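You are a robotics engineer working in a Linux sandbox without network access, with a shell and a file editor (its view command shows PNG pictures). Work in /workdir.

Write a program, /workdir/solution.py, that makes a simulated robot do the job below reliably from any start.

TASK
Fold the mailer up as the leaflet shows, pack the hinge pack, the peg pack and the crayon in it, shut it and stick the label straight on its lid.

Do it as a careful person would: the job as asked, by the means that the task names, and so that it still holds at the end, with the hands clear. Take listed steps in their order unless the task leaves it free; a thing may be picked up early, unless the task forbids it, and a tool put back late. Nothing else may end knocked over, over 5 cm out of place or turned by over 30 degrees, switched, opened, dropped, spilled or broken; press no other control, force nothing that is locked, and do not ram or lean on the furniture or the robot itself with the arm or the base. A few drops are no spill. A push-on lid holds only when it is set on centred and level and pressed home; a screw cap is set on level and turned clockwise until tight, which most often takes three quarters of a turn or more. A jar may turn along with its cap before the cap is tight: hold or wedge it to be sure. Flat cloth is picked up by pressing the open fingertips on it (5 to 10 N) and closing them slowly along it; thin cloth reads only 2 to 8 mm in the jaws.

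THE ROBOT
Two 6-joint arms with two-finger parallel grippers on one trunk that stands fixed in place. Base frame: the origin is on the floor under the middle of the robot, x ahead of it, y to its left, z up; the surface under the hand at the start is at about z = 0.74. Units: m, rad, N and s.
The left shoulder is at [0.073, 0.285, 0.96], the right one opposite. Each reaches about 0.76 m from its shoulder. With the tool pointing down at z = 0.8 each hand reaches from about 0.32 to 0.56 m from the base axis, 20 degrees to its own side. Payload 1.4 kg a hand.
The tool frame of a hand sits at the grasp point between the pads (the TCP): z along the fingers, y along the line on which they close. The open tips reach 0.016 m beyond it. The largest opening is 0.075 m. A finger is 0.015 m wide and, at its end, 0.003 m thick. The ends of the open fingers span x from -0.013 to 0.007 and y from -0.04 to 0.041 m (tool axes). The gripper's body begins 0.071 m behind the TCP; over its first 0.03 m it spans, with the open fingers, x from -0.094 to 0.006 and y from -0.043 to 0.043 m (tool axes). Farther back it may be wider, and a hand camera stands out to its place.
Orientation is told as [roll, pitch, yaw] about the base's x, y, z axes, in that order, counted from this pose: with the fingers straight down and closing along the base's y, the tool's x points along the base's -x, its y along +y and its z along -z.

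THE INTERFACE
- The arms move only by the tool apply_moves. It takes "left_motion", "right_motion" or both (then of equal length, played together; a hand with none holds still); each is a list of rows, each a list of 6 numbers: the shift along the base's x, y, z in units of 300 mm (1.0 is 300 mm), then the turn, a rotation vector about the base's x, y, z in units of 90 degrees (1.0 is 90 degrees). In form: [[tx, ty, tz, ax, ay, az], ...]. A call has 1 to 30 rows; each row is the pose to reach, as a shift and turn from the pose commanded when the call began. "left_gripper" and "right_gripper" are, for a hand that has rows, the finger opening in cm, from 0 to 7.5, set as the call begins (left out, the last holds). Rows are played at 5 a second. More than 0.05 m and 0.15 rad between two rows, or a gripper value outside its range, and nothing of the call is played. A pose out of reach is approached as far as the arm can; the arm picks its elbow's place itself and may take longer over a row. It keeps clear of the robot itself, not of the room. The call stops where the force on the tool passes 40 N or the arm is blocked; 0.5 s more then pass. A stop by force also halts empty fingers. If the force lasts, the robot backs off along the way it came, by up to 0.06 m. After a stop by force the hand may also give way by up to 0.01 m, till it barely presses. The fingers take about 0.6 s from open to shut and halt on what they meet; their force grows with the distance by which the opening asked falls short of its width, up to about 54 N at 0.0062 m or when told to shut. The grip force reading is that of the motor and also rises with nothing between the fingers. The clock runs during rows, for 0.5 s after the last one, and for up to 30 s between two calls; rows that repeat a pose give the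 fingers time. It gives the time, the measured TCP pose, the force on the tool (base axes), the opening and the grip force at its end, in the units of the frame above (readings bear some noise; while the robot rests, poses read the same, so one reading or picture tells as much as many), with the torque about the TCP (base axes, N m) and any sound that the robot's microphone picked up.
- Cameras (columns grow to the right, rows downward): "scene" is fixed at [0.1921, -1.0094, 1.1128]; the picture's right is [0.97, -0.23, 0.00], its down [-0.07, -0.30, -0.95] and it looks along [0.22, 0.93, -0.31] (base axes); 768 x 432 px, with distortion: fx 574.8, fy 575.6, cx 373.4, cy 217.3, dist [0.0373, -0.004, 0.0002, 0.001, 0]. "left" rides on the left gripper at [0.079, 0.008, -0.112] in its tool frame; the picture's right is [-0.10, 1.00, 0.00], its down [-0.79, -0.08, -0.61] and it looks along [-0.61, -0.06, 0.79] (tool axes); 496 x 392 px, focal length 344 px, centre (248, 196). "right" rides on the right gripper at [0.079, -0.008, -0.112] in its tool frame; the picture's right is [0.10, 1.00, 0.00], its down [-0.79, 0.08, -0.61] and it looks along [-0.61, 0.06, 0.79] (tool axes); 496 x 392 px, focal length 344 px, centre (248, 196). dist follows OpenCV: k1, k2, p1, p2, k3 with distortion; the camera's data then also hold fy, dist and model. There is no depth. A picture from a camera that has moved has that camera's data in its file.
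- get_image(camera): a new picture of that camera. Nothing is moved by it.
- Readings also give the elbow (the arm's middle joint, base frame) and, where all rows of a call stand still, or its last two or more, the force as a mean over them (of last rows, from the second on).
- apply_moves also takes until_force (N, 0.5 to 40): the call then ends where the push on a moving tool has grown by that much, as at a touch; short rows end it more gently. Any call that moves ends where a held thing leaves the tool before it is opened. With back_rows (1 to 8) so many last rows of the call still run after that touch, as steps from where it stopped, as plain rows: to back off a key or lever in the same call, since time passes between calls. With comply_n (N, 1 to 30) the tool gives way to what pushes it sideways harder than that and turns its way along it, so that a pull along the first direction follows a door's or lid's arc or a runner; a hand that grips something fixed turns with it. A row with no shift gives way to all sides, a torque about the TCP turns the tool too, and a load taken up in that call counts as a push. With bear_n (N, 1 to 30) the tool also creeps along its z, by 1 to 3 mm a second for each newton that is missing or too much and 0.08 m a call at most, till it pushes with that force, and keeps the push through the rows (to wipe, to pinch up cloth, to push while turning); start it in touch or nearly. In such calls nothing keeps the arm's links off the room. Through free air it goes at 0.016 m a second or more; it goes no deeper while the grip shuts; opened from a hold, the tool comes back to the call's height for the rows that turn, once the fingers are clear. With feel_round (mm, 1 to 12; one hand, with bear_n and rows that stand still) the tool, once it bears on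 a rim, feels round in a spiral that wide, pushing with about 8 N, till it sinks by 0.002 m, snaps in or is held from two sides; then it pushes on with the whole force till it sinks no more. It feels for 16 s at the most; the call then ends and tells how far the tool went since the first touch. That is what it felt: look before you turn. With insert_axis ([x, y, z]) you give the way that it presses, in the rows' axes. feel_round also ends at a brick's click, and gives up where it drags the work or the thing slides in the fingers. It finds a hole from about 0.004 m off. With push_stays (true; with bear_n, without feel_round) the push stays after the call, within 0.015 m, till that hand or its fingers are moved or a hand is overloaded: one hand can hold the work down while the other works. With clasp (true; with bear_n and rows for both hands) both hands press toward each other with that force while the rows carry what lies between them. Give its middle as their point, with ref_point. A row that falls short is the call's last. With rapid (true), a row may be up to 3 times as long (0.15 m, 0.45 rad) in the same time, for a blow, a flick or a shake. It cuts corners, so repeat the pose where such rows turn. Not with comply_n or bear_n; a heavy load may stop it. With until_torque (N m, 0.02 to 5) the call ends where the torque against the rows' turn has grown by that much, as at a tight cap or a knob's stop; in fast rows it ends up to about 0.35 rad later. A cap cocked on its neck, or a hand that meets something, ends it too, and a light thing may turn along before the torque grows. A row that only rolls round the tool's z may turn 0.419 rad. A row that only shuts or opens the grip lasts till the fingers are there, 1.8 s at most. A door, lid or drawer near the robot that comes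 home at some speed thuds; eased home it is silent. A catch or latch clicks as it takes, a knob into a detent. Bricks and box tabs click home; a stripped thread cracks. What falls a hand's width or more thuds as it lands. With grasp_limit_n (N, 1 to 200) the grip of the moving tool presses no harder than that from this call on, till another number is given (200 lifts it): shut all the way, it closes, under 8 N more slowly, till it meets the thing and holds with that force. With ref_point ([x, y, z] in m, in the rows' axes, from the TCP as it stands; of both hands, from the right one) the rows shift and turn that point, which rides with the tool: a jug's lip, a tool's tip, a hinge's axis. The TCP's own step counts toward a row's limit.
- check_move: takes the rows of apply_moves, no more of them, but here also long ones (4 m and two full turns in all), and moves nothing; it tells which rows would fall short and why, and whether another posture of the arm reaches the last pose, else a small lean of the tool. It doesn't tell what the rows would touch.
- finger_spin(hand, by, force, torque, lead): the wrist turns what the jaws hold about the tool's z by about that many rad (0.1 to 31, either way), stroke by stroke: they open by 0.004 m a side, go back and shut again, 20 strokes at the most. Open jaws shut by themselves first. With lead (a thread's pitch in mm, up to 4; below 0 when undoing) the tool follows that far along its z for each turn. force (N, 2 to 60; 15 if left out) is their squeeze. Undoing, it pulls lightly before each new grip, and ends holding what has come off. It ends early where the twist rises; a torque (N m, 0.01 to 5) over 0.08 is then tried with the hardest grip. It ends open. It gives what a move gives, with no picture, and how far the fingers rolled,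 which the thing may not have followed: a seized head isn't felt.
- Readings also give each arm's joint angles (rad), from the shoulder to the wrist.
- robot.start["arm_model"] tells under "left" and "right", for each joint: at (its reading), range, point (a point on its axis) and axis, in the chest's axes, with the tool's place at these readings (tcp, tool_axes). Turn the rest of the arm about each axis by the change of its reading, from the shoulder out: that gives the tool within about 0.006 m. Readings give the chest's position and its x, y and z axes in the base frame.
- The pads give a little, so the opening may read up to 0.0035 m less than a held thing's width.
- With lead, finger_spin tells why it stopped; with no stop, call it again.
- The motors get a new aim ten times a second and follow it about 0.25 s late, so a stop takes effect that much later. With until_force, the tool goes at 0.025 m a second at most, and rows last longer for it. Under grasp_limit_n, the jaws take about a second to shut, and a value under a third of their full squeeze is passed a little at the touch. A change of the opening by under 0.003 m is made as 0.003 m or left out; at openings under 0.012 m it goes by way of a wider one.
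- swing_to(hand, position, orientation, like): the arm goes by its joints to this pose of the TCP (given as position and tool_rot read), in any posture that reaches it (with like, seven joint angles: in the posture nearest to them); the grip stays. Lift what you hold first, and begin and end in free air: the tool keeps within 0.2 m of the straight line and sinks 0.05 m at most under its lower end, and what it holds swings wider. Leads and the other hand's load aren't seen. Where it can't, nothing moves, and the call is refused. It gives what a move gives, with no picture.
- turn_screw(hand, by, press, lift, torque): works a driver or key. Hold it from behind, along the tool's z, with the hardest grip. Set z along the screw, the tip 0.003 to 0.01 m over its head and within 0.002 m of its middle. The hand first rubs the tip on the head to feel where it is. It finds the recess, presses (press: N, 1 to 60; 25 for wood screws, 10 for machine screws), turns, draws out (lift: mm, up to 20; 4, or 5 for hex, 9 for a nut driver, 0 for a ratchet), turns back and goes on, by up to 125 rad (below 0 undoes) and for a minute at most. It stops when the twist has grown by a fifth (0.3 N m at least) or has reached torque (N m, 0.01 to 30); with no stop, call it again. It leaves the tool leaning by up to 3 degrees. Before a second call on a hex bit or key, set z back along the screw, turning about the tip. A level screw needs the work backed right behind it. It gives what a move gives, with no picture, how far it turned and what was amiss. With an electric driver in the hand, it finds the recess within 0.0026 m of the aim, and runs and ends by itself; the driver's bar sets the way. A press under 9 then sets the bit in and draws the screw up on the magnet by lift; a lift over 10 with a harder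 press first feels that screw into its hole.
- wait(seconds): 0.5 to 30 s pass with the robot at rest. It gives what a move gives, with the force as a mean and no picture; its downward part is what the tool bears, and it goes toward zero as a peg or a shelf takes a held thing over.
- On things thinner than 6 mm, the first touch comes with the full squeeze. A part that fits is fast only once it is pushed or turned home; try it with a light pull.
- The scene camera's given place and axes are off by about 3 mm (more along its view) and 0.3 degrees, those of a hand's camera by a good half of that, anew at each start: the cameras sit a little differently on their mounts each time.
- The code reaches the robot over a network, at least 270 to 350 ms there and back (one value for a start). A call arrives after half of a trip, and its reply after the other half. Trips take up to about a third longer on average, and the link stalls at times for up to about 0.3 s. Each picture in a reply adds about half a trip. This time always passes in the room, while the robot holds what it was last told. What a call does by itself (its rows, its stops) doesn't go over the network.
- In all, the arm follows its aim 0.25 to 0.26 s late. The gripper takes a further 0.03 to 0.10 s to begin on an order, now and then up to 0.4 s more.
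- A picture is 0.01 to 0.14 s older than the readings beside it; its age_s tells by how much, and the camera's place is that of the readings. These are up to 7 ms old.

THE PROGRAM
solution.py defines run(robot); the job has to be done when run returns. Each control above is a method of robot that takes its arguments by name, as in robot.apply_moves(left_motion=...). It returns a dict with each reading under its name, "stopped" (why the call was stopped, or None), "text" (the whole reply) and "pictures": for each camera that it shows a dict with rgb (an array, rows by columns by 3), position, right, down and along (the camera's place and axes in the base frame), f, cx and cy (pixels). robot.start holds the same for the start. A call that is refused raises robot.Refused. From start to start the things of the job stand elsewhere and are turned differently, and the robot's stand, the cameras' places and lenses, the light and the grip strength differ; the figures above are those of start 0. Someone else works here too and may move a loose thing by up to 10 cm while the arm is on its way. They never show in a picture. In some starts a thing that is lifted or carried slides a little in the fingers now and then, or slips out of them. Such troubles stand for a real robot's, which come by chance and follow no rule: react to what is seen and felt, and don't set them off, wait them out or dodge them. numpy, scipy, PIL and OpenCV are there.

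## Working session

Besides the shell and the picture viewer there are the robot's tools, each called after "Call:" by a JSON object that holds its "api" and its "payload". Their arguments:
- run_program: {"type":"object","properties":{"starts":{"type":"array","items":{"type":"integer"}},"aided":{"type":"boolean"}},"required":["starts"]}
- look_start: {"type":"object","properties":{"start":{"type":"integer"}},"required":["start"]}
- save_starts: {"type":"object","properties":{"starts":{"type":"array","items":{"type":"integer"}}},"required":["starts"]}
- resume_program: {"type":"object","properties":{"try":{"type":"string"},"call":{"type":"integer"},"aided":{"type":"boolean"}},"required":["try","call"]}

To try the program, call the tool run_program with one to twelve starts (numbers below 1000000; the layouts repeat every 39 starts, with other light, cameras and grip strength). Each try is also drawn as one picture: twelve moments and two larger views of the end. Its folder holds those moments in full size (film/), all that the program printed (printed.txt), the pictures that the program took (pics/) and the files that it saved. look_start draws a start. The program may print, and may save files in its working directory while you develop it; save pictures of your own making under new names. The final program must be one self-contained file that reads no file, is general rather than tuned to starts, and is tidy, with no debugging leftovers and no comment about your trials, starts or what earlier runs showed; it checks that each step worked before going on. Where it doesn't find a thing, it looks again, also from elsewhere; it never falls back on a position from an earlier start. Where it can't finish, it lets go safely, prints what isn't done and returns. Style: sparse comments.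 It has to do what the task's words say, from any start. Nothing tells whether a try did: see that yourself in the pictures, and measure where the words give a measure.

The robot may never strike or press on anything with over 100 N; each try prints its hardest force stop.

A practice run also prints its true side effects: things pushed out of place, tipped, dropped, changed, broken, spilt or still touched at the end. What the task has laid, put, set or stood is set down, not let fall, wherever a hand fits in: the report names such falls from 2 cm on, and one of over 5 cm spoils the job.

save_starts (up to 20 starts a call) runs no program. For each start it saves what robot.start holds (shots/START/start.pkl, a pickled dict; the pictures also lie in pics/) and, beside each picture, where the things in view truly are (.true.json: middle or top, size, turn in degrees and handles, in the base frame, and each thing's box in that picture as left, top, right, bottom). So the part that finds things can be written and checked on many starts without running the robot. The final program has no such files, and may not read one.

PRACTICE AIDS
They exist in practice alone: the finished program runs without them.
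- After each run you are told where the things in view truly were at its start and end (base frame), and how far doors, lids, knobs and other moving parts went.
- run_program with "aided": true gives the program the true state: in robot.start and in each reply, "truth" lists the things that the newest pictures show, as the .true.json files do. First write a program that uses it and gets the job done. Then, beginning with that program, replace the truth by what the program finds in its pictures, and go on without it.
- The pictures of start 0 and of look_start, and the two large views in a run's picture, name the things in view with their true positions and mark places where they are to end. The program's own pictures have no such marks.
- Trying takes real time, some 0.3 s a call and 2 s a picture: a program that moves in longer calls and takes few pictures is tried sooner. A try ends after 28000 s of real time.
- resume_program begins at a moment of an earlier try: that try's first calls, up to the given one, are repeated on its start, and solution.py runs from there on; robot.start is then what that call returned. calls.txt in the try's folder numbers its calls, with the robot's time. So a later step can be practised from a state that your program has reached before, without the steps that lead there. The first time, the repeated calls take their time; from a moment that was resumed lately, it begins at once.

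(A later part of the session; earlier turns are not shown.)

```bash
cd /workdir && cat src/a_base.py src/b_model.py src/d_job.py
```

```text
"""Folds a roll-end mailer, packs it, shuts it and labels it. Lengths are in mm, angles in degrees."""
import re
from functools import partial
from itertools import product

import cv2
import numpy as np
from scipy import ndimage
from scipy.optimize import least_squares
from scipy.spatial.distance import cdist
from scipy.spatial.transform import Rotation
from scipy.stats import theilslopes

HANDS = ('left', 'right')
HAND = {-1: 'left', 1: 'right'}
EX, EY, EZ = np.eye(3)
TOOL_DOWN = np.diag([-1., 1., -1.])
JOINTS = [0, 1, 3, 4, 5, 6]
JOINT_STIFFNESS = np.array([68., 72., 80., 14., 15., 9.]) * 1e3
MAX_BEND = .2
TABLE = 740.
TIP = np.array([2., 0., 16.])


class Trouble(Exception):
    """A step could not be done."""


def vec(*a):
    return np.array(a, float)


def unit(v):
    v = np.asarray(v, float)
    return v / np.linalg.norm(v)


def sin(a):
    return np.sin(np.radians(a))


def cos(a):
    return np.cos(np.radians(a))


def wrap(a, period=360):
    return (a + period / 2) % period - period / 2


def expm(v):
    return cv2.Rodrigues(np.asarray(v, float))[0]


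def logm(R):
    return Rotation.from_matrix(R).as_rotvec()


def turn(axis, degrees):
    return expm(unit(axis) * np.radians(degrees))


def tool_axes(lean, camera):
    """Tool axes for a hand that rises from its tips along `lean`, with its camera toward `camera`."""
    z = -unit(lean)
    x = unit(camera - np.dot(camera, z) * z)
    return np.column_stack([x, np.cross(z, x), z])


def placed(spot):
    """(R, t) of a thing that lies on the table at (x, y, yaw)."""
    return turn(EZ, spot[2]), vec(spot[0], spot[1], TABLE)


def shifted(pose, error):
    """A pose after a small shift and turn along its own axes."""
    p, R = pose
    return p + R @ error[:3], R @ expm(error[3:])


class Arm:
    """Kinematics, compliance, errors and latest readings of one arm."""

    def __init__(self, model, chest):
        self.zero = np.array(model['at'])[JOINTS]
        self.limits = np.array(model['range'])[JOINTS]
        self.points = np.array(model['point'])[JOINTS] * 1e3 + chest
        self.axes = np.array([unit(model['axis'][j]) for j in JOINTS])
        self.tcp = np.array(model['tcp']) * 1e3 + chest
        self.tool = Rotation.from_matrix(np.array(model['tool_axes']).T).as_matrix()
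        self.offset, self.sag, self.stand, self.mount = np.zeros((4, 6))
        self.anchor, self.bearing = None, 0.

    def chain(self, q):
        R, t, points, axes = np.eye(3), np.zeros(3), [], []
        for point, axis, angle in zip(self.points, self.axes, q - self.zero):
            points.append(R @ point + t)
            axes.append(R @ axis)
            Q = expm(axis * angle)
            t = t + R @ (point - Q @ point)
            R = R @ Q
        return R @ self.tcp + t, R @ self.tool, np.array(points), np.array(axes)

    def forward(self, q):
        p, R, points, axes = self.chain(q)
        return p, R, np.vstack([np.cross(axes, p - points).T, axes.T])

    def true(self, pose, q):
        """Where something on the hand really is, if it is read at `pose` with joint angles q."""
        p0, R0, points, axes = self.chain(q)
        masses = ((1, 1.2, points[1:3].mean(0)), (2, 1., points[2:4].mean(0)), (3, .5, points[4]),
                  (5, 1., p0 + R0 @ (-44, 0, -120)))
        weight = sum(mass * (np.arange(6) <= link) * (np.cross(EZ, centre - points) * axes).sum(1)
                     for link, mass, centre in masses) * 9.81e-3
        p1, R1, _, _ = self.chain(q + self.offset + self.sag * weight)
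        Q, tilt = R1 @ R0.T, expm(self.stand[3:])
        return points[0] + self.stand[:3] + tilt @ (p1 + Q @ (pose[0] - p0) - points[0]), tilt @ Q @ pose[1]

    def order(self, pose):
        """The command that really brings the hand to `pose`."""
        q, _ = self.inverse(*pose)
        p, R = pose
        for _ in range(2):
            p1, R1 = self.true((p, R), q - self.offset)
            p, R = p + pose[0] - p1, pose[1] @ R1.T @ R
        return p, R

    def inverse(self, p, R):
        """Joint angles for a pose, and how far (rad) they stay inside their limits; below 0 if out of reach."""
        q = vec(np.arctan2(p[1] - self.points[0, 1], p[0] - self.points[0, 0]), .4, 1.5, 1., 1.57, 0.)
        scale = vec(1, 1, 1, 200, 200, 200)
        for _ in range(40):
            p1, R1, J = self.forward(q)
            error = np.r_[p - p1, logm(R @ R1.T)] * scale
            if error @ error < .01:
                return q, (np.array([q - self.offset - self.limits[:, 0], self.limits[:, 1] - q + self.offset])).min()
            J = J * scale[:, None]
            step = J.T @ np.linalg.solve(J @ J.T + 10 * np.eye(6), error)
            q = q + step * min(1, .4 / abs(step).max())
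        return q, -1.

    def slack(self, *poses):
        """Least room (degrees) left to the joints at these poses, with a little reach to spare."""
        spare = [(p + 12 * unit(p - self.points[1]), R) for p, R in poses]
        return np.degrees(min(self.inverse(p, R)[1] for p, R in spare))

    def loaded(self, p, R, force, point):
        """The command under which the soft arm rests at (p, R) while it pushes with `force` at `point`."""
        q, _ = self.inverse(p, R)
        p0, R0, J = self.forward(q)
        bend = J.T @ np.r_[force, np.cross(point - p, force)] / JOINT_STIFFNESS
        p1, R1, _ = self.forward(q + bend * min(1, MAX_BEND / max(abs(bend).max(), 1e-9)))
        return p + p1 - p0, R1 @ R0.T @ R

    def between(self, start, end):
        """Poses on the way from one pose to another, along which the wrist turns the way that it can."""
        q0, q1 = self.inverse(*start)[0], self.inverse(*end)[0]
        return [(start[0] + (end[0] - start[0]) * k, self.chain(q0 + (q1 - q0) * k)[1]) for k in (.25, .5, .75)]

    @property
    def tip(self):
        return self.p + self.R @ TIP


class Rig:
    """Absolute moves on top of the robot's relative rows."""

    def __init__(self, robot):
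        self.robot, self.clicks = robot, 0
        chest = np.array(robot.start['chest position']) * 1e3
        self.arm = {h: Arm(robot.start['arm_model'][h], chest) for h in HANDS}
        self.read(robot.start)
        for arm in self.arm.values():
            arm.sent, arm.aim = arm.reading, (arm.p, arm.R)

    def read(self, reply):
        self.reply = reply
        for h, arm in self.arm.items():
            arm.reading = (np.array(reply[h + '_position']) * 1e3,
                           Rotation.from_euler('xyz', reply[h + '_tool_rot']).as_matrix() @ TOOL_DOWN)
            arm.q = np.array(reply[h + '_joint angles'])[JOINTS]
            arm.p, arm.R = arm.true(arm.reading, arm.q)
            arm.force = np.array(reply[h + '_force'])
            arm.torque = np.array(reply[h + '_wrist_torque']) * 1e3
            arm.width = reply[h + '_gripper_width'] * 1e3

    def move(self, paths, step=40., spin=7.5, rest=0, grip=None, retries=2, **options):
        """Plays one list of poses per hand, in step with each other. Returns False if the move fell short."""
        paths = {h: p if isinstance(p, list) else [p] for h, p in paths.items()}
        for h, opening in (grip or {}).items():
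            paths.setdefault(h, [self.arm[h].aim])
            options[h + '_gripper'] = float(opening) / 10
        rows = {h: [self.arm[h].aim] for h in paths}
        for i in range(max(map(len, paths.values()))):
            legs = {}
            for h, path in paths.items():
                (p0, R0), (p1, R1) = rows[h][-1], path[min(i, len(path) - 1)]
                legs[h] = (p0, R0, p1 - p0, logm(R1 @ R0.T))
            n = int(max(max(np.linalg.norm(d) / step, np.degrees(np.linalg.norm(w)) / spin)
                        for _, _, d, w in legs.values()) - 1e-3) + 1
            for h, (p0, R0, d, w) in legs.items():
                rows[h] += [(p0 + d * k / n, expm(w * k / n) @ R0) for k in range(1, n + 1)]
        rows = {h: r[1:] + r[-1:] * rest for h, r in rows.items()}
        for first in range(0, len(next(iter(rows.values()))), 30):
            call = dict(options)
            for h in rows:
                arm, part = self.arm[h], rows[h][first:first + 30]
                (p0, R0), orders = arm.sent, [arm.order(pose) for pose in part]
                call[h + '_motion'] = [np.r_[(p - p0) / 300, logm(R @ R0.T) / (np.pi / 2)].tolist() for p, R in orders]
                arm.aim, arm.sent = part[-1], orders[-1]
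            self.read(self.robot.apply_moves(**call))
            self.clicks += self.reply.get('heard', '').count('click')
            stopped = self.reply['stopped']
            if stopped or any('out of reach' in key for key in self.reply):
                row = re.search(r'row (\d+)', stopped or '')
                done = first + (int(row[1]) if row else len(part)) - 1
                self.undone = {h: rows[h][done:] if h in rows else [self.arm[h].aim] for h in (HANDS if stopped else rows)}
                for h in self.undone:
                    self.halt(h)
                if not stopped or not retries:
                    return False
                return self.move(self.undone, step, spin, retries=retries - 1, **options)
        return True

    def halt(self, hand):
        """A move that falls short leaves the commanded pose unknown; this makes it the measured one."""
        arm, reply = self.arm[hand], self.reply
        arm.sent, arm.aim = arm.reading, (arm.p, arm.R)
        try:
            self.read(self.robot.swing_to(hand=hand, position=list(reply[hand + '_position']),
                                          orientation=list(reply[hand + '_tool_rot']), like=list(reply[hand + '_joint angles'])))
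        except self.robot.Refused:
            pass

    def wait(self, seconds):
        self.read(self.robot.wait(seconds=seconds))


# The blank lies in the box frame: origin on the table under the middle of the base, x to the right, y toward the lid.
CARD = 3.
BASE_X, BASE_Y = 98.3, 54.1
WALL = 57.4
EAR_X, EAR = 94.9, 49.1
TOP_X, INNER_X, EDGE_X = 156.4, 163.1, 219.5
LID_X, LID_Y, TUCK_Y, END_Y = 87., 112.1, 216.8, 268.


def rectangle(x0, x1, y0, y1):
    return [(x0, y0), (x1, y0), (x1, y1), (x0, y1)]


def make_panels():
    """name -> (parent, point on the crease, axis about which it folds up, outline)"""
    def both(half):
        return half + [(-x, y) for x, y in half[::-1]]

    panels = {
        'base': (None, (0, 0), EX, rectangle(-BASE_X, BASE_X, -BASE_Y, BASE_Y)),
        'front': ('base', (0, -BASE_Y), -EX, rectangle(-EAR_X, EAR_X, -BASE_Y - WALL, -BASE_Y)),
        'back': ('base', (0, BASE_Y), EX, rectangle(-EAR_X, EAR_X, BASE_Y, LID_Y)),
        'lid': ('back', (0, LID_Y), EX, rectangle(-LID_X, LID_X, LID_Y, TUCK_Y)),
        'tuck': ('lid', (0, TUCK_Y), EX, both([(82, TUCK_Y), (82, 248), (76, 262), (62, END_Y)])),
    }
    for s in (-1, 1):
        def side(parent, x, outline):
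            return parent, (s * x, 0), -s * EY, [(s * u, v) for u, v in outline]
        ear = [(EAR_X, 57), (141, 57.5), (144, 60), (144, 94), (120, 108), (EAR_X, 110)]
        panels['outer', s] = side('base', BASE_X, rectangle(BASE_X, TOP_X, -55.5, 55.5))
        panels['top', s] = side(('outer', s), TOP_X, rectangle(TOP_X, INNER_X, -52, 52))
        panels['inner', s] = side(('top', s), INNER_X, [(INNER_X, -52), (EDGE_X, -49), (EDGE_X, 49), (INNER_X, 52)])
        panels['front ear', s] = side('front', EAR_X, [(x, -y) for x, y in ear])
        panels['back ear', s] = side('back', EAR_X, ear)
        panels['wing', s] = side('lid', LID_X, [(LID_X, 114), (110, 122), (125, 140), (135.5, 160), (135.5, 192),
                                                (LID_X, 208)])
    return panels


PANELS = make_panels()
OUTLINES = [outline for _, _, _, outline in PANELS.values()]
SLOTS = [rectangle(sx * 89.4, sx * 93.8, sy * 17, sy * 40) for sx in (-1, 1) for sy in (-1, 1)]


def fold(angles):
    """name -> (R, t): what carries each panel from the flat blank to its folded place."""
    placed = {None: (np.eye(3), np.zeros(3))}
    for name, (parent, (x, y), axis, _) in PANELS.items():
        R, t = placed[parent]
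        Q, pivot = turn(axis, angles.get(name, 0.)), vec(x, y, CARD / 2)
        placed[name] = (R @ Q, t + R @ (pivot - Q @ pivot))
    del placed[None]
    return placed


class Stance:
    """One hand's attitude at the box. x counts outward on that hand's own side."""

    def __init__(self, job, side, lean, camera, jaw):
        self.hand = HAND[side]
        self.arm = job.rig.arm[self.hand]
        R, self.origin = placed(job.spot)
        self.axes = R * vec(side, 1, 1)
        self.R = tool_axes(self.axes @ lean, self.axes @ camera)
        across = self.R[:, 1] * np.sign(self.R[:, 1] @ self.axes @ jaw)
        self.reach = TIP + self.R.T @ across * np.linalg.norm(jaw)

    def __call__(self, x, y, z, force=None, offset=(0, 0, 0)):
        """The pose with the fingertip at (x, y, z), pushing with `force` at `offset` from there."""
        tip = self.origin + self.axes @ vec(x, y, z)
        p = tip - self.R @ self.reach
        if force is None:
            return p, self.R
        return self.arm.loaded(p, self.R, self.axes @ force, tip + self.axes @ offset)

    def where(self):
        return self.axes.T @ (self.arm.p + self.arm.R @ self.reach - self.origin)


FINGER = ((7, 16, 3), (-3, 16, 3), (-21, -5, 6), (7, -5, 6), (-40, -24, 13), (7, -30, 15), (-60, -40, 18))


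def hand_points(opening):
    """Points on a hand's fingers, body, wrist and camera, in its tool frame."""
    blocks = (((-94, 6), (-43, 43), (-101, -60)), ((-125, -15), (-29, 29), (-200, -140)), ((74, 104), (-20, 20), (-136, -106)))
    return np.vstack([np.array(np.meshgrid(*[np.linspace(*r, 3) for r in block])).reshape(3, -1).T for block in blocks] +
                     [[(x, s * min(opening / 2 + thick, 43), z) for x, z, thick in FINGER for s in (-1, 0, 1)]])


def distance(points, spot, size):
    """How far points are from a block that stands on the table; below 0 inside it."""
    R, t = placed(spot)
    beyond = abs((points - t) @ R) - size * vec(.5, .5, 1)
    return np.linalg.norm(np.maximum(beyond, 0), axis=-1) + np.minimum(beyond.max(-1), 0)


class Job:
    """What all steps share: the arms, the cameras, the mailer's spot and fold angles, and the blocks around it."""

    def __init__(self, robot):
        self.rig = Rig(robot)
        self.calibration = Calibration(self.rig)
        self.spot, self.angles, self.load = vec(0, 0, -90), {}, None
        self.blocks = {'platform': (vec(0, 0, 0), vec(366, 940, 138))}

    @property
    def R(self):
        return placed(self.spot)[0]

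    @property
    def t(self):
        return placed(self.spot)[1]

    def stance(self, side, lean, camera=-EY, jaw=(0, 0, 0)):
        return Stance(self, side, vec(*lean), vec(*camera), vec(*jaw))

    def go(self, tag='', grip=None, **paths):
        options = {k: paths.pop(k) for k in list(paths) if k not in HANDS}
        self.rig.robot.tag = tag
        return self.rig.move(paths, grip=grip, **options)

    def run(self, stance, path, tag='', grip=None, **options):
        self.rig.robot.tag = tag
        return self.rig.move({stance.hand: path}, grip=None if grip is None else {stance.hand: grip}, **options)

    def room(self, poses, opening, but=()):
        """The least gap between a hand at these poses and the blocks."""
        points = np.array([hand_points(opening) @ R.T + p for p, R in poses])
        return min(distance(points, *block).min() for name, block in self.blocks.items() if name not in but)

    def ease(self, side, poses, opening=0, but=()):
        """Up to 10 for poses that the arm reaches with room to spare, below 0 if it does not."""
        return min(self.rig.arm[HAND[side]].slack(*poses), self.room(poses, opening, but) / 1.5, 10)

    def easiest(self, side, choices, poses, opening=0, enough=10):
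        """The first choice whose poses are easy, else the easiest."""
        choice = max(choices, key=lambda c: min(self.ease(side, poses(c), opening), enough))
        self.rig.robot.log('   choice', choice, round(self.ease(side, poses(choice), opening)))
        return choice

    def view(self, camera):
        picture = self.rig.robot.get_image(camera=camera)['pictures'][camera]
        view = View(picture, camera, self.rig.arm[camera].q if camera in HANDS else None)
        view.place, view.axes = self.calibration.camera(*view.reading)
        return view

    def rise(self, hand, height):
        """The hand's present pose, raised till its tips are at least at this height."""
        arm = self.rig.arm[hand]
        return arm.aim[0] + EZ * max(0, TABLE + height - (arm.aim[0] + arm.aim[1] @ TIP)[2]), arm.aim[1]

    def way(self, side, pose, height, opening=40, but=()):
        """Poses that take a hand to `pose` with its tips at least this high, if need be round the open lid."""
        arm = self.rig.arm[HAND[side]]
        start, end = self.rise(HAND[side], height), (pose[0] + EZ * max(0, TABLE + height - (pose[0] + pose[1] @ TIP)[2]), pose[1])
        gates = [[(self.t + self.R @ vec(side * x, y, height) - R @ TIP, R)]
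                 for x, y in ((150, -35), (240, -30), (300, 20)) for R in (start[1], end[1])]

        def through(stops):
            stops = [start] + stops + [end]
            return [start] + [step for a, b in zip(stops, stops[1:]) for step in arm.between(a, b) + [b]]

        def ease(path):
            halves = [((a[0] + b[0]) / 2, a[1]) for a, b in zip(path, path[1:])]
            return min(self.room(path[1:-1] + halves[1:-1], opening, but), 2 * arm.slack(*path[2:-1:2]) + 8, 16)

        return max(map(through, [[]] + gates * ('lid' in self.blocks)), key=ease) + [pose]

    @staticmethod
    def aloft(side, x, y, z, lean=(0, 0), yaw=0.):
        """A pose over the table. y, the lean's y and the yaw count outward on that hand's side."""
        mirror = vec(1, -side, 1)
        R = tool_axes(vec(*lean, 1) * mirror, -vec(cos(yaw), sin(yaw), 0) * mirror)
        return vec(x, y, TABLE + z) * mirror - R @ TIP, R
```

```bash
cd /workdir && cat src/da_survey.py src/db_carry.py src/g_pack.py src/l_main.py
```

```text
SURVEY = [(280, 200, 250, (-.4, 0), 70), (280, 200, 240, (-.1, -.1), 50), (270, 320, 230, (-.1, 0), 0),
          (270, 240, 200, (-.4, .1), 0), (240, 300, 190, (-.2, .2), -40), (270, 340, 260, (-.1, -.2), -40),
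          (350, 200, 200, (-.1, .1), -90), (310, 150, 210, (0, .1), -15)]
CLOSE_LOOKS = [(300, 190, 170, (-.05, .1), -30), (330, 200, 170, (0, .15), -75), (350, 130, 190, (-.2, 0), 30)]


def agreed(sightings):
    """Of (miss, spot, ...) sightings, the best one of the largest group that agrees on a place."""
    def support(one):
        return sum(1 / (.6 + s[0]) for s in sightings if np.linalg.norm(s[1][:2] - one[1][:2]) < 25) - one[0]

    return max(sightings, key=support, default=None)


class Surveying(Job):
    def __init__(self, robot):
        super().__init__(robot)
        self.blank, self.wireframe = Blank(), Wireframe()

    def glance(self, *poses):
        """Pictures of both hands' cameras from each of these poses aloft."""
        views = []
        for pose in poses:
            paths = {hand: self.way(side, self.aloft(side, *pose), 110) for side, hand in HAND.items()}
            self.go('glance', grip={hand: 0 for hand in HANDS}, rest=2, **paths)
            views += [self.view(hand) for hand in HANDS]
        return views

    def find_blank(self, views, moved=True):
        """Finds the flat blank, and calibrates the arms and cameras on it."""
        spot = spot_of(best(sum(ndimage.maximum_filter(m, (3, 11, 11), mode='wrap') + .2 * m for m in map(self.blank.match, views))))
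        near, sights = np.linalg.norm(GROUND[..., :2] - spot[:2], axis=2) < 75, []
        for view in views:
            self.blank.aim(view, spot_of(best(self.blank.match(view, abs(wrap(YAWS - spot[2])) < 11) * near)), spot)
            fit, information = self.blank.align(view, *placed(spot))
            if fit > .45:
                sights.append((view, information))
        self.rig.robot.log('   sights', ''.join(s[0].camera[0] for s in sights), 'of', len(views))
        if len(sights) < 2:
            return False
        self.spot = self.calibration.fit(spot, sights, moved or np.linalg.norm(spot - self.spot) > 12)
        for view in views:
            view.place, view.axes = self.calibration.camera(*view.reading)
        return True

    def survey(self):
        views = [self.view('scene')] + self.glance(*SURVEY) + [self.view('scene')]
        if not self.find_blank(views):
            views += self.glance((380, 130, 200, (0, 0), 10), (300, 130, 160, (.1, 0), -30))
            if not self.find_blank(views):
                raise Trouble('the mailer was not found')
        patch = np.dstack(np.meshgrid(np.arange(-80, 81, 8.), np.arange(-100, 200, 8.), CARD)) @ self.R.T + self.t
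        self.card = {}
        for camera in HANDS + ('scene',):
            seen = np.vstack([v.sample(np.dstack([v.light, v.red, v.yellow, v.brown]), patch) for v in views if v.camera == camera])
            self.card[camera] = np.median(seen[seen[..., 3] > .99][:, :3], 0)
        for name in SIZES:
            self.search(name, views)
        self.find_feeder(views)
        self.map_table(views)

    def sight(self, name, views, within=None):
        """Notes where the views show an item, if they do, and if need be only so near to its last spot."""
        def likely(spot):
            if within:
                return np.linalg.norm((spot - self.blocks[name][0])[:2]) < within
            return min(np.linalg.norm((spot - arm.points[0])[:2]) for arm in self.rig.arm.values()) < 680

        found = agreed([(miss + np.linalg.norm(placed(spot)[1] - view.place) / 1e3, spot, size) for view in views
                        for miss, spot, size in find_item(view, self.card[view.camera], name) if miss < 2.2 and likely(spot)])
        if found:
            self.blocks[name] = found[1:]
        return bool(found)

    def search(self, name, views=()):
        for pose in [None] + SURVEY[2::-1] + SURVEY[3:]:
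            if self.sight(name, views if pose is None else self.glance(pose) + [self.view('scene')]):
                return
        raise Trouble(f'the {name} was not found')

    def find_feeder(self, views):
        for pose in [None, (400, 300, 220, (-.2, 0), 20), (330, 330, 240, (-.2, 0), 45)]:
            views = views if pose is None else self.glance(pose) + [self.view('scene')]
            found = agreed([s for view in views for s in find_label(view, self.card[view.camera], FEEDER[2]) if s[0] < 2.6])
            if found:
                R, t = placed(found[1])
                self.blocks['label'] = found[1], LABEL + FEEDER * EZ
                self.blocks['feeder'] = np.r_[(t + R @ EX * 38)[:2], found[1][2]], FEEDER
                return
        raise Trouble('the label was not found')

    def map_table(self, views):
        """Finds the table's near edge, and what else than the known blocks stands on it."""
        bare = 0
        for view in views:
            light, red, yellow = view.colours(self.card[view.camera], 1.2)
            wood = (red > -.17) & (red < .1) & (yellow > -.13) & (yellow < .3) & (light > -.9)
            wood = cv2.morphologyEx(wood.astype(np.uint8), cv2.MORPH_OPEN, np.ones((5, 5))).astype(np.float32)
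            near = np.linalg.norm(GROUND - view.place, axis=2) < (750 if view.camera in HANDS else 1700)
            bare = bare + view.sample(wood, GROUND) * near
        parts = ndimage.label(ndimage.binary_opening(bare > .9, iterations=2))[0]
        bare = parts == np.bincount(parts[parts > 0]).argmax()
        x, y = GROUND[..., 0], GROUND[..., 1]
        beside = (abs(y[0]) < 480) & bare.any(0)
        slope, edge = theilslopes(x[bare.argmax(0), 0][beside], y[0, beside])[:2]
        self.inland = x - edge - slope * y
        known = np.min([distance(GROUND, *block) for name, block in self.blocks.items() if name != 'platform'], 0) < 45
        self.taken = ndimage.binary_opening(~bare & ~known & (self.inland > 60), iterations=1)
        self.taken |= np.maximum.accumulate(self.taken & (self.inland > 360), 0)


PACKING = {'hinge pack': -42, 'peg pack': 12, 'crayon': 54}
PACKING_LEAN = 29
# Items are held a little short of their middle, so that in the box they lie well clear of the tuck flap.
SETBACK = 6


class Carrying(Surveying):
    @staticmethod
    def holding(spot, lean, z):
        """The pose for an item at `spot`; the hand leans along its yaw, and has its camera on that side."""
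        R, t = placed(spot)
        R = tool_axes(R @ vec(sin(lean), 0, cos(lean)), R @ EX)
        return t + z * EZ - R @ TIP, R

    def span(self, name, twist=0):
        """An item's width between pads that are turned by so much from its sides."""
        return (self.blocks[name][1][1] + 15 * abs(sin(twist))) / abs(cos(twist))

    def grasp_ease(self, name, side, spot, lean, twist=0):
        poses = [self.holding(spot, lean, z) for z in (4, 40, 85)]
        return self.ease(side, poses, self.span(name, twist) + 24, but=[name])

    def grasp(self, name, leans, anywhere, barred):
        """The easiest way to take an item, as (ease, side, spot, lean). If need be, it is taken near an end or askew."""
        middle, size = self.blocks[name]
        ends, ways = (size[0] / 2 - 15, 15 - size[0] / 2), []
        holds = [(SETBACK, 0)] + [(off, 0) for off in ends] + [
            (off, twist) for twist in (22, -22, 40, -40) for off in (0, *ends) if self.span(name, twist) < 58]
        for rank, (off, twist) in enumerate(holds if anywhere else holds[:1]):
            for lean, half, side in product(leans, (0, 180), sorted(HAND, key=lambda s: s * middle[1])):
                spot = middle + placed(middle + half * EZ)[0] @ EX * off + (half + twist) * EZ
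                flaws = 3 * bool(rank) + abs(twist) / 20 + 5 * sum(a == lean and abs(spot - other).max() < 9 for other, a in barred)
                ways.append((self.grasp_ease(name, side, spot, lean, twist) - flaws, side, spot, lean))
            if max(way[0] for way in ways) > (5 if rank < 2 else 2):
                break
        return max(ways, key=lambda way: way[0])

    def aside(self, side):
        hand, pose = HAND[side], self.aloft(side, 290, 330, 170, (-.1, .1), -20)
        for _ in range(2):
            if -side * self.rig.arm[hand].tip[1] > 240 or self.go('aside', **{hand: self.way(side, pose, 110)}):
                return
            p, R = self.rise(HAND[-side], 130)
            self.go('make room', **{HAND[-side]: [(p, R), (p + side * 80 * EY, R)]})

    def travel(self, side, pose, tag, **options):
        """Takes one hand to a pose, above the things on the table and with the other hand aside."""
        self.aside(-side)
        return self.go(tag, **{HAND[side]: self.way(side, pose, 105)}, **options)

    def pick(self, name, leans, anywhere=False):
        """Takes an item up. Returns (side, lean), or None if it cannot be taken with these leans."""
        unseen, barred = 0, []
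        for _ in range(7):
            ease, side, spot, lean = self.grasp(name, leans, anywhere, barred)
            self.rig.robot.log('   grasp', name, round(ease), side, spot, lean)
            if ease < (-12 if anywhere else 3):
                return None
            hand, arm, (middle, (_, width, _)) = HAND[side], self.rig.arm[HAND[side]], self.blocks[name]

            def watching(a, z):
                p, R = self.holding(spot, a, z)
                return p + placed(spot)[0] @ EX * (z - 80 + a) * .6, R

            views = np.roll([(a, z) for z in (90, 125) for a in (0, 12, lean)], 2 * unseen, 0)
            view = watching(*self.easiest(side, views, lambda c: [watching(*c)], 75, 5))
            self.travel(side, view, 'over', grip={hand: 75}, grasp_limit_n=200, rest=2)
            if not self.sight(name, [self.view(hand)]):
                self.search(name)
                unseen += 1
                if unseen < 3:
                    continue
                self.travel(side, view, 'over')
            shift = self.blocks[name][0] - middle
            shift[2] = wrap(shift[2], 180)
            if np.linalg.norm(shift) > 20 or self.blocks[name][1][1] != width:
                continue
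            span, spot = self.span(name, spot[2] - middle[2]), spot + shift
            self.go('near', {hand: min(75, span + 26)}, rest=1, **{hand: self.holding(spot, lean, 42)})
            lag = (arm.aim[0] - arm.p) * vec(1, 1, 0)
            p, R = self.holding(spot, lean, 4)
            if self.go('down', step=15, rest=1, retries=0, **{hand: (p + lag, R)}) and arm.tip[2] < TABLE + 13:
                self.go('grip', {hand: 0}, grasp_limit_n=18, rest=1)
                if width - 6.5 < arm.width < span + 3.5 and self.carry(name, side, [self.rise(hand, 30)], 'lift'):
                    self.load = name, side, lean, spot
                    return side, lean
            else:
                barred.append((spot, lean))
            self.go('open', {hand: min(75, span + 26)}, grasp_limit_n=200, **{hand: [arm.aim] * 3 + [self.rise(hand, 90)]})

    def carry(self, name, side, path, tag, **options):
        """Moves a hand with an item in it. False if the item is gone."""
        arm = self.rig.arm[HAND[side]]
        for _ in range(4):
            done = self.go(tag, retries=0, **{HAND[side]: path}, **options)
            if arm.width < self.blocks[name][1][1] - 7:
                self.load = None
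                return False
            if done:
                break
            path = self.rig.undone[HAND[side]]
        return True

    def set_down(self, name, side, lean, spot, floor=0., height=40, gap=20):
        """Carries the item to a spot, at this height, and sets it down. False if it is lost on the way."""
        hand, size = HAND[side], self.blocks[name][1]
        arm = self.rig.arm[hand]
        pose = self.holding(spot, lean, height)
        passed = np.linspace(arm.tip, pose[0], 12) * (1, 1, 0) + TABLE * EZ
        if min(distance(passed, *self.blocks[tall]).min() for tall in ('label', 'feeder')) < 130:
            height = max(height, FEEDER[2] + 28)
        path = self.way(side, pose, height, size[1], [name])
        if not self.carry(name, side, path, 'carry', step=30, rest=1):
            return False
        lag = (arm.aim[0] - arm.p) * vec(1, 1, 0)
        p, R = self.holding(spot, lean, floor + 2)
        if not self.carry(name, side, [(p + lag, R)], 'lower', step=14, rest=1):
            return False
        self.go('release', {hand: min(75, max(size[1], arm.width) + gap)}, grasp_limit_n=200, step=25, **{hand: [arm.aim] * 3 + [self.rise(hand, 100)]})
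        self.blocks[name], self.load = (spot, size), None
        return True

    def parking(self, name, side, lean, needed):
        """A spot out of the way from which the item is easily packed."""
        here, base = self.blocks[name][0], self.rig.arm[HAND[side]].points[0]
        gap = np.min([distance(GROUND, *block) for other, block in self.blocks.items() if other != name] +
                     [ndimage.distance_transform_edt(~(needed | self.taken)) * CELL, self.inland + 15], 0)
        reach = np.linalg.norm((GROUND - base)[..., :2], axis=2)
        score = 4 * np.minimum(gap, 75) - .3 * np.linalg.norm(GROUND[..., :2] - here[:2], axis=2) - abs(reach - 400) / 2
        score[(gap < 45) | (reach > 540) | (side * GROUND[..., 1] > 0)] = -np.inf
        spots = []
        while np.isfinite(score.max()) and len(spots) < 60:
            place = GROUND[best(score)][:2]
            score[np.linalg.norm(GROUND[..., :2] - place, axis=2) < 30] = -np.inf
            facing = np.degrees(np.arctan2(*(base[:2] - place)[::-1]))
            spots += [np.r_[place, facing + turned] for turned in (0, -35, 35, -70, 70)]
        for least in (9, 4):
            for spot in spots:
                if all(self.grasp_ease(name, side, spot, a) > least for a in {lean, PACKING_LEAN}):
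                    return spot
        raise Trouble(f'there is no room to put the {name} aside')

    def put_aside(self, name, needed):
        for _ in range(5):
            taken = self.pick(name, (0, 15, -15, PACKING_LEAN, 42, -26, 55, -36), True)
            if taken is None:
                self.search(name)
            elif self.set_down(name, *taken, self.parking(name, *taken, needed), height=100 if name == 'crayon' else 45):
                return
        raise Trouble(f'the {name} could not be put aside')


class Packing(Folding):
    def fold_up(self):
        self.bring(True, self.look_at_blank)
        self.look_at_blank(CLOSE_LOOKS, False)
        self.back_ears()
        if self.spot[0] < 376:
            self.raise_back(False)
        self.bring(False, lambda: self.look(sway=25))
        self.front_wall()
        self.front_ears()
        self.raise_back(True)
        self.side_walls()

    def inside(self, name):
        x, y, _ = self.R.T @ (placed(self.blocks[name][0])[1] - self.t)
        return abs(x) < 90 and abs(y) < 50

    def berth(self, name):
        """The (spot, floor) for an item in the box: beside those that are in, else on top of them."""
        others = [self.blocks[other] for other in SIZES if other != name and self.inside(other)]
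        length, width, _ = self.blocks[name][1] / 2
        footprint = np.array([(x, y + SETBACK, 1) for x in np.linspace(-width, width, 5) for y in np.linspace(-length, length, 9)])

        def gap(x):
            return min([8] + [distance((footprint + x * EX) @ self.R.T + self.t, *other).min() for other in others])

        x = max(np.arange(width - 76, 77 - width), key=lambda x: gap(x) - abs(x - PACKING[name]) / 20)
        floor = CARD if gap(x) > 3 else CARD + max(size[2] for _, size in others)
        return self.spot + self.R @ vec(x, 0, -90), floor

    def pack(self, name):
        for _ in range(7):
            taken = self.pick(name, [PACKING_LEAN])
            if taken is None:
                self.put_aside(name, self.covered([self.spot], [rectangle(-190, 190, -130, 130)]))
                continue
            arrived = self.set_down(name, *taken, *self.berth(name), 80, 8)
            views = [self.view(HAND[taken[0]])]
            self.look()
            if arrived:
                self.sight(name, views + self.views, 40)
            else:
                self.search(name, views + self.views)
            if self.inside(name):
                return
        raise Trouble(f'the {name} could not be packed')


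def withdraw(job):
    """Sets down what is carried, lets go of the mailer and takes both hands up and away."""
    if job.load:
        job.set_down(*job.load)
    for hand, arm in job.rig.arm.items():
        p, R = arm.p, arm.R
        job.go('', {hand: min(75, arm.width + 16)}, grasp_limit_n=200, step=20, **{hand: [(p, R)] * 3 + [(p - 50 * R[:, 2], R)]})
    job.go('', **{hand: job.way(side, job.aloft(side, 290, 330, 170), 120) for side, hand in HAND.items()})


def run(robot):
    job = Labelling(robot)
    steps = [('fold the mailer', job.fold_up)] + [(f'pack the {name}', partial(job.pack, name)) for name in PACKING] + [
        ('shut the mailer', job.shut), ('stick the label on', job.label)]
    try:
        job.survey()
        while steps:
            steps[0][1]()
            del steps[0]
        print('The mailer is folded, packed, shut and labelled.')
    except (Trouble, robot.Refused) as trouble:
        print(f'Stopped, as {trouble}. Not done: {", ".join(name for name, _ in steps)}.')
        withdraw(job)
```

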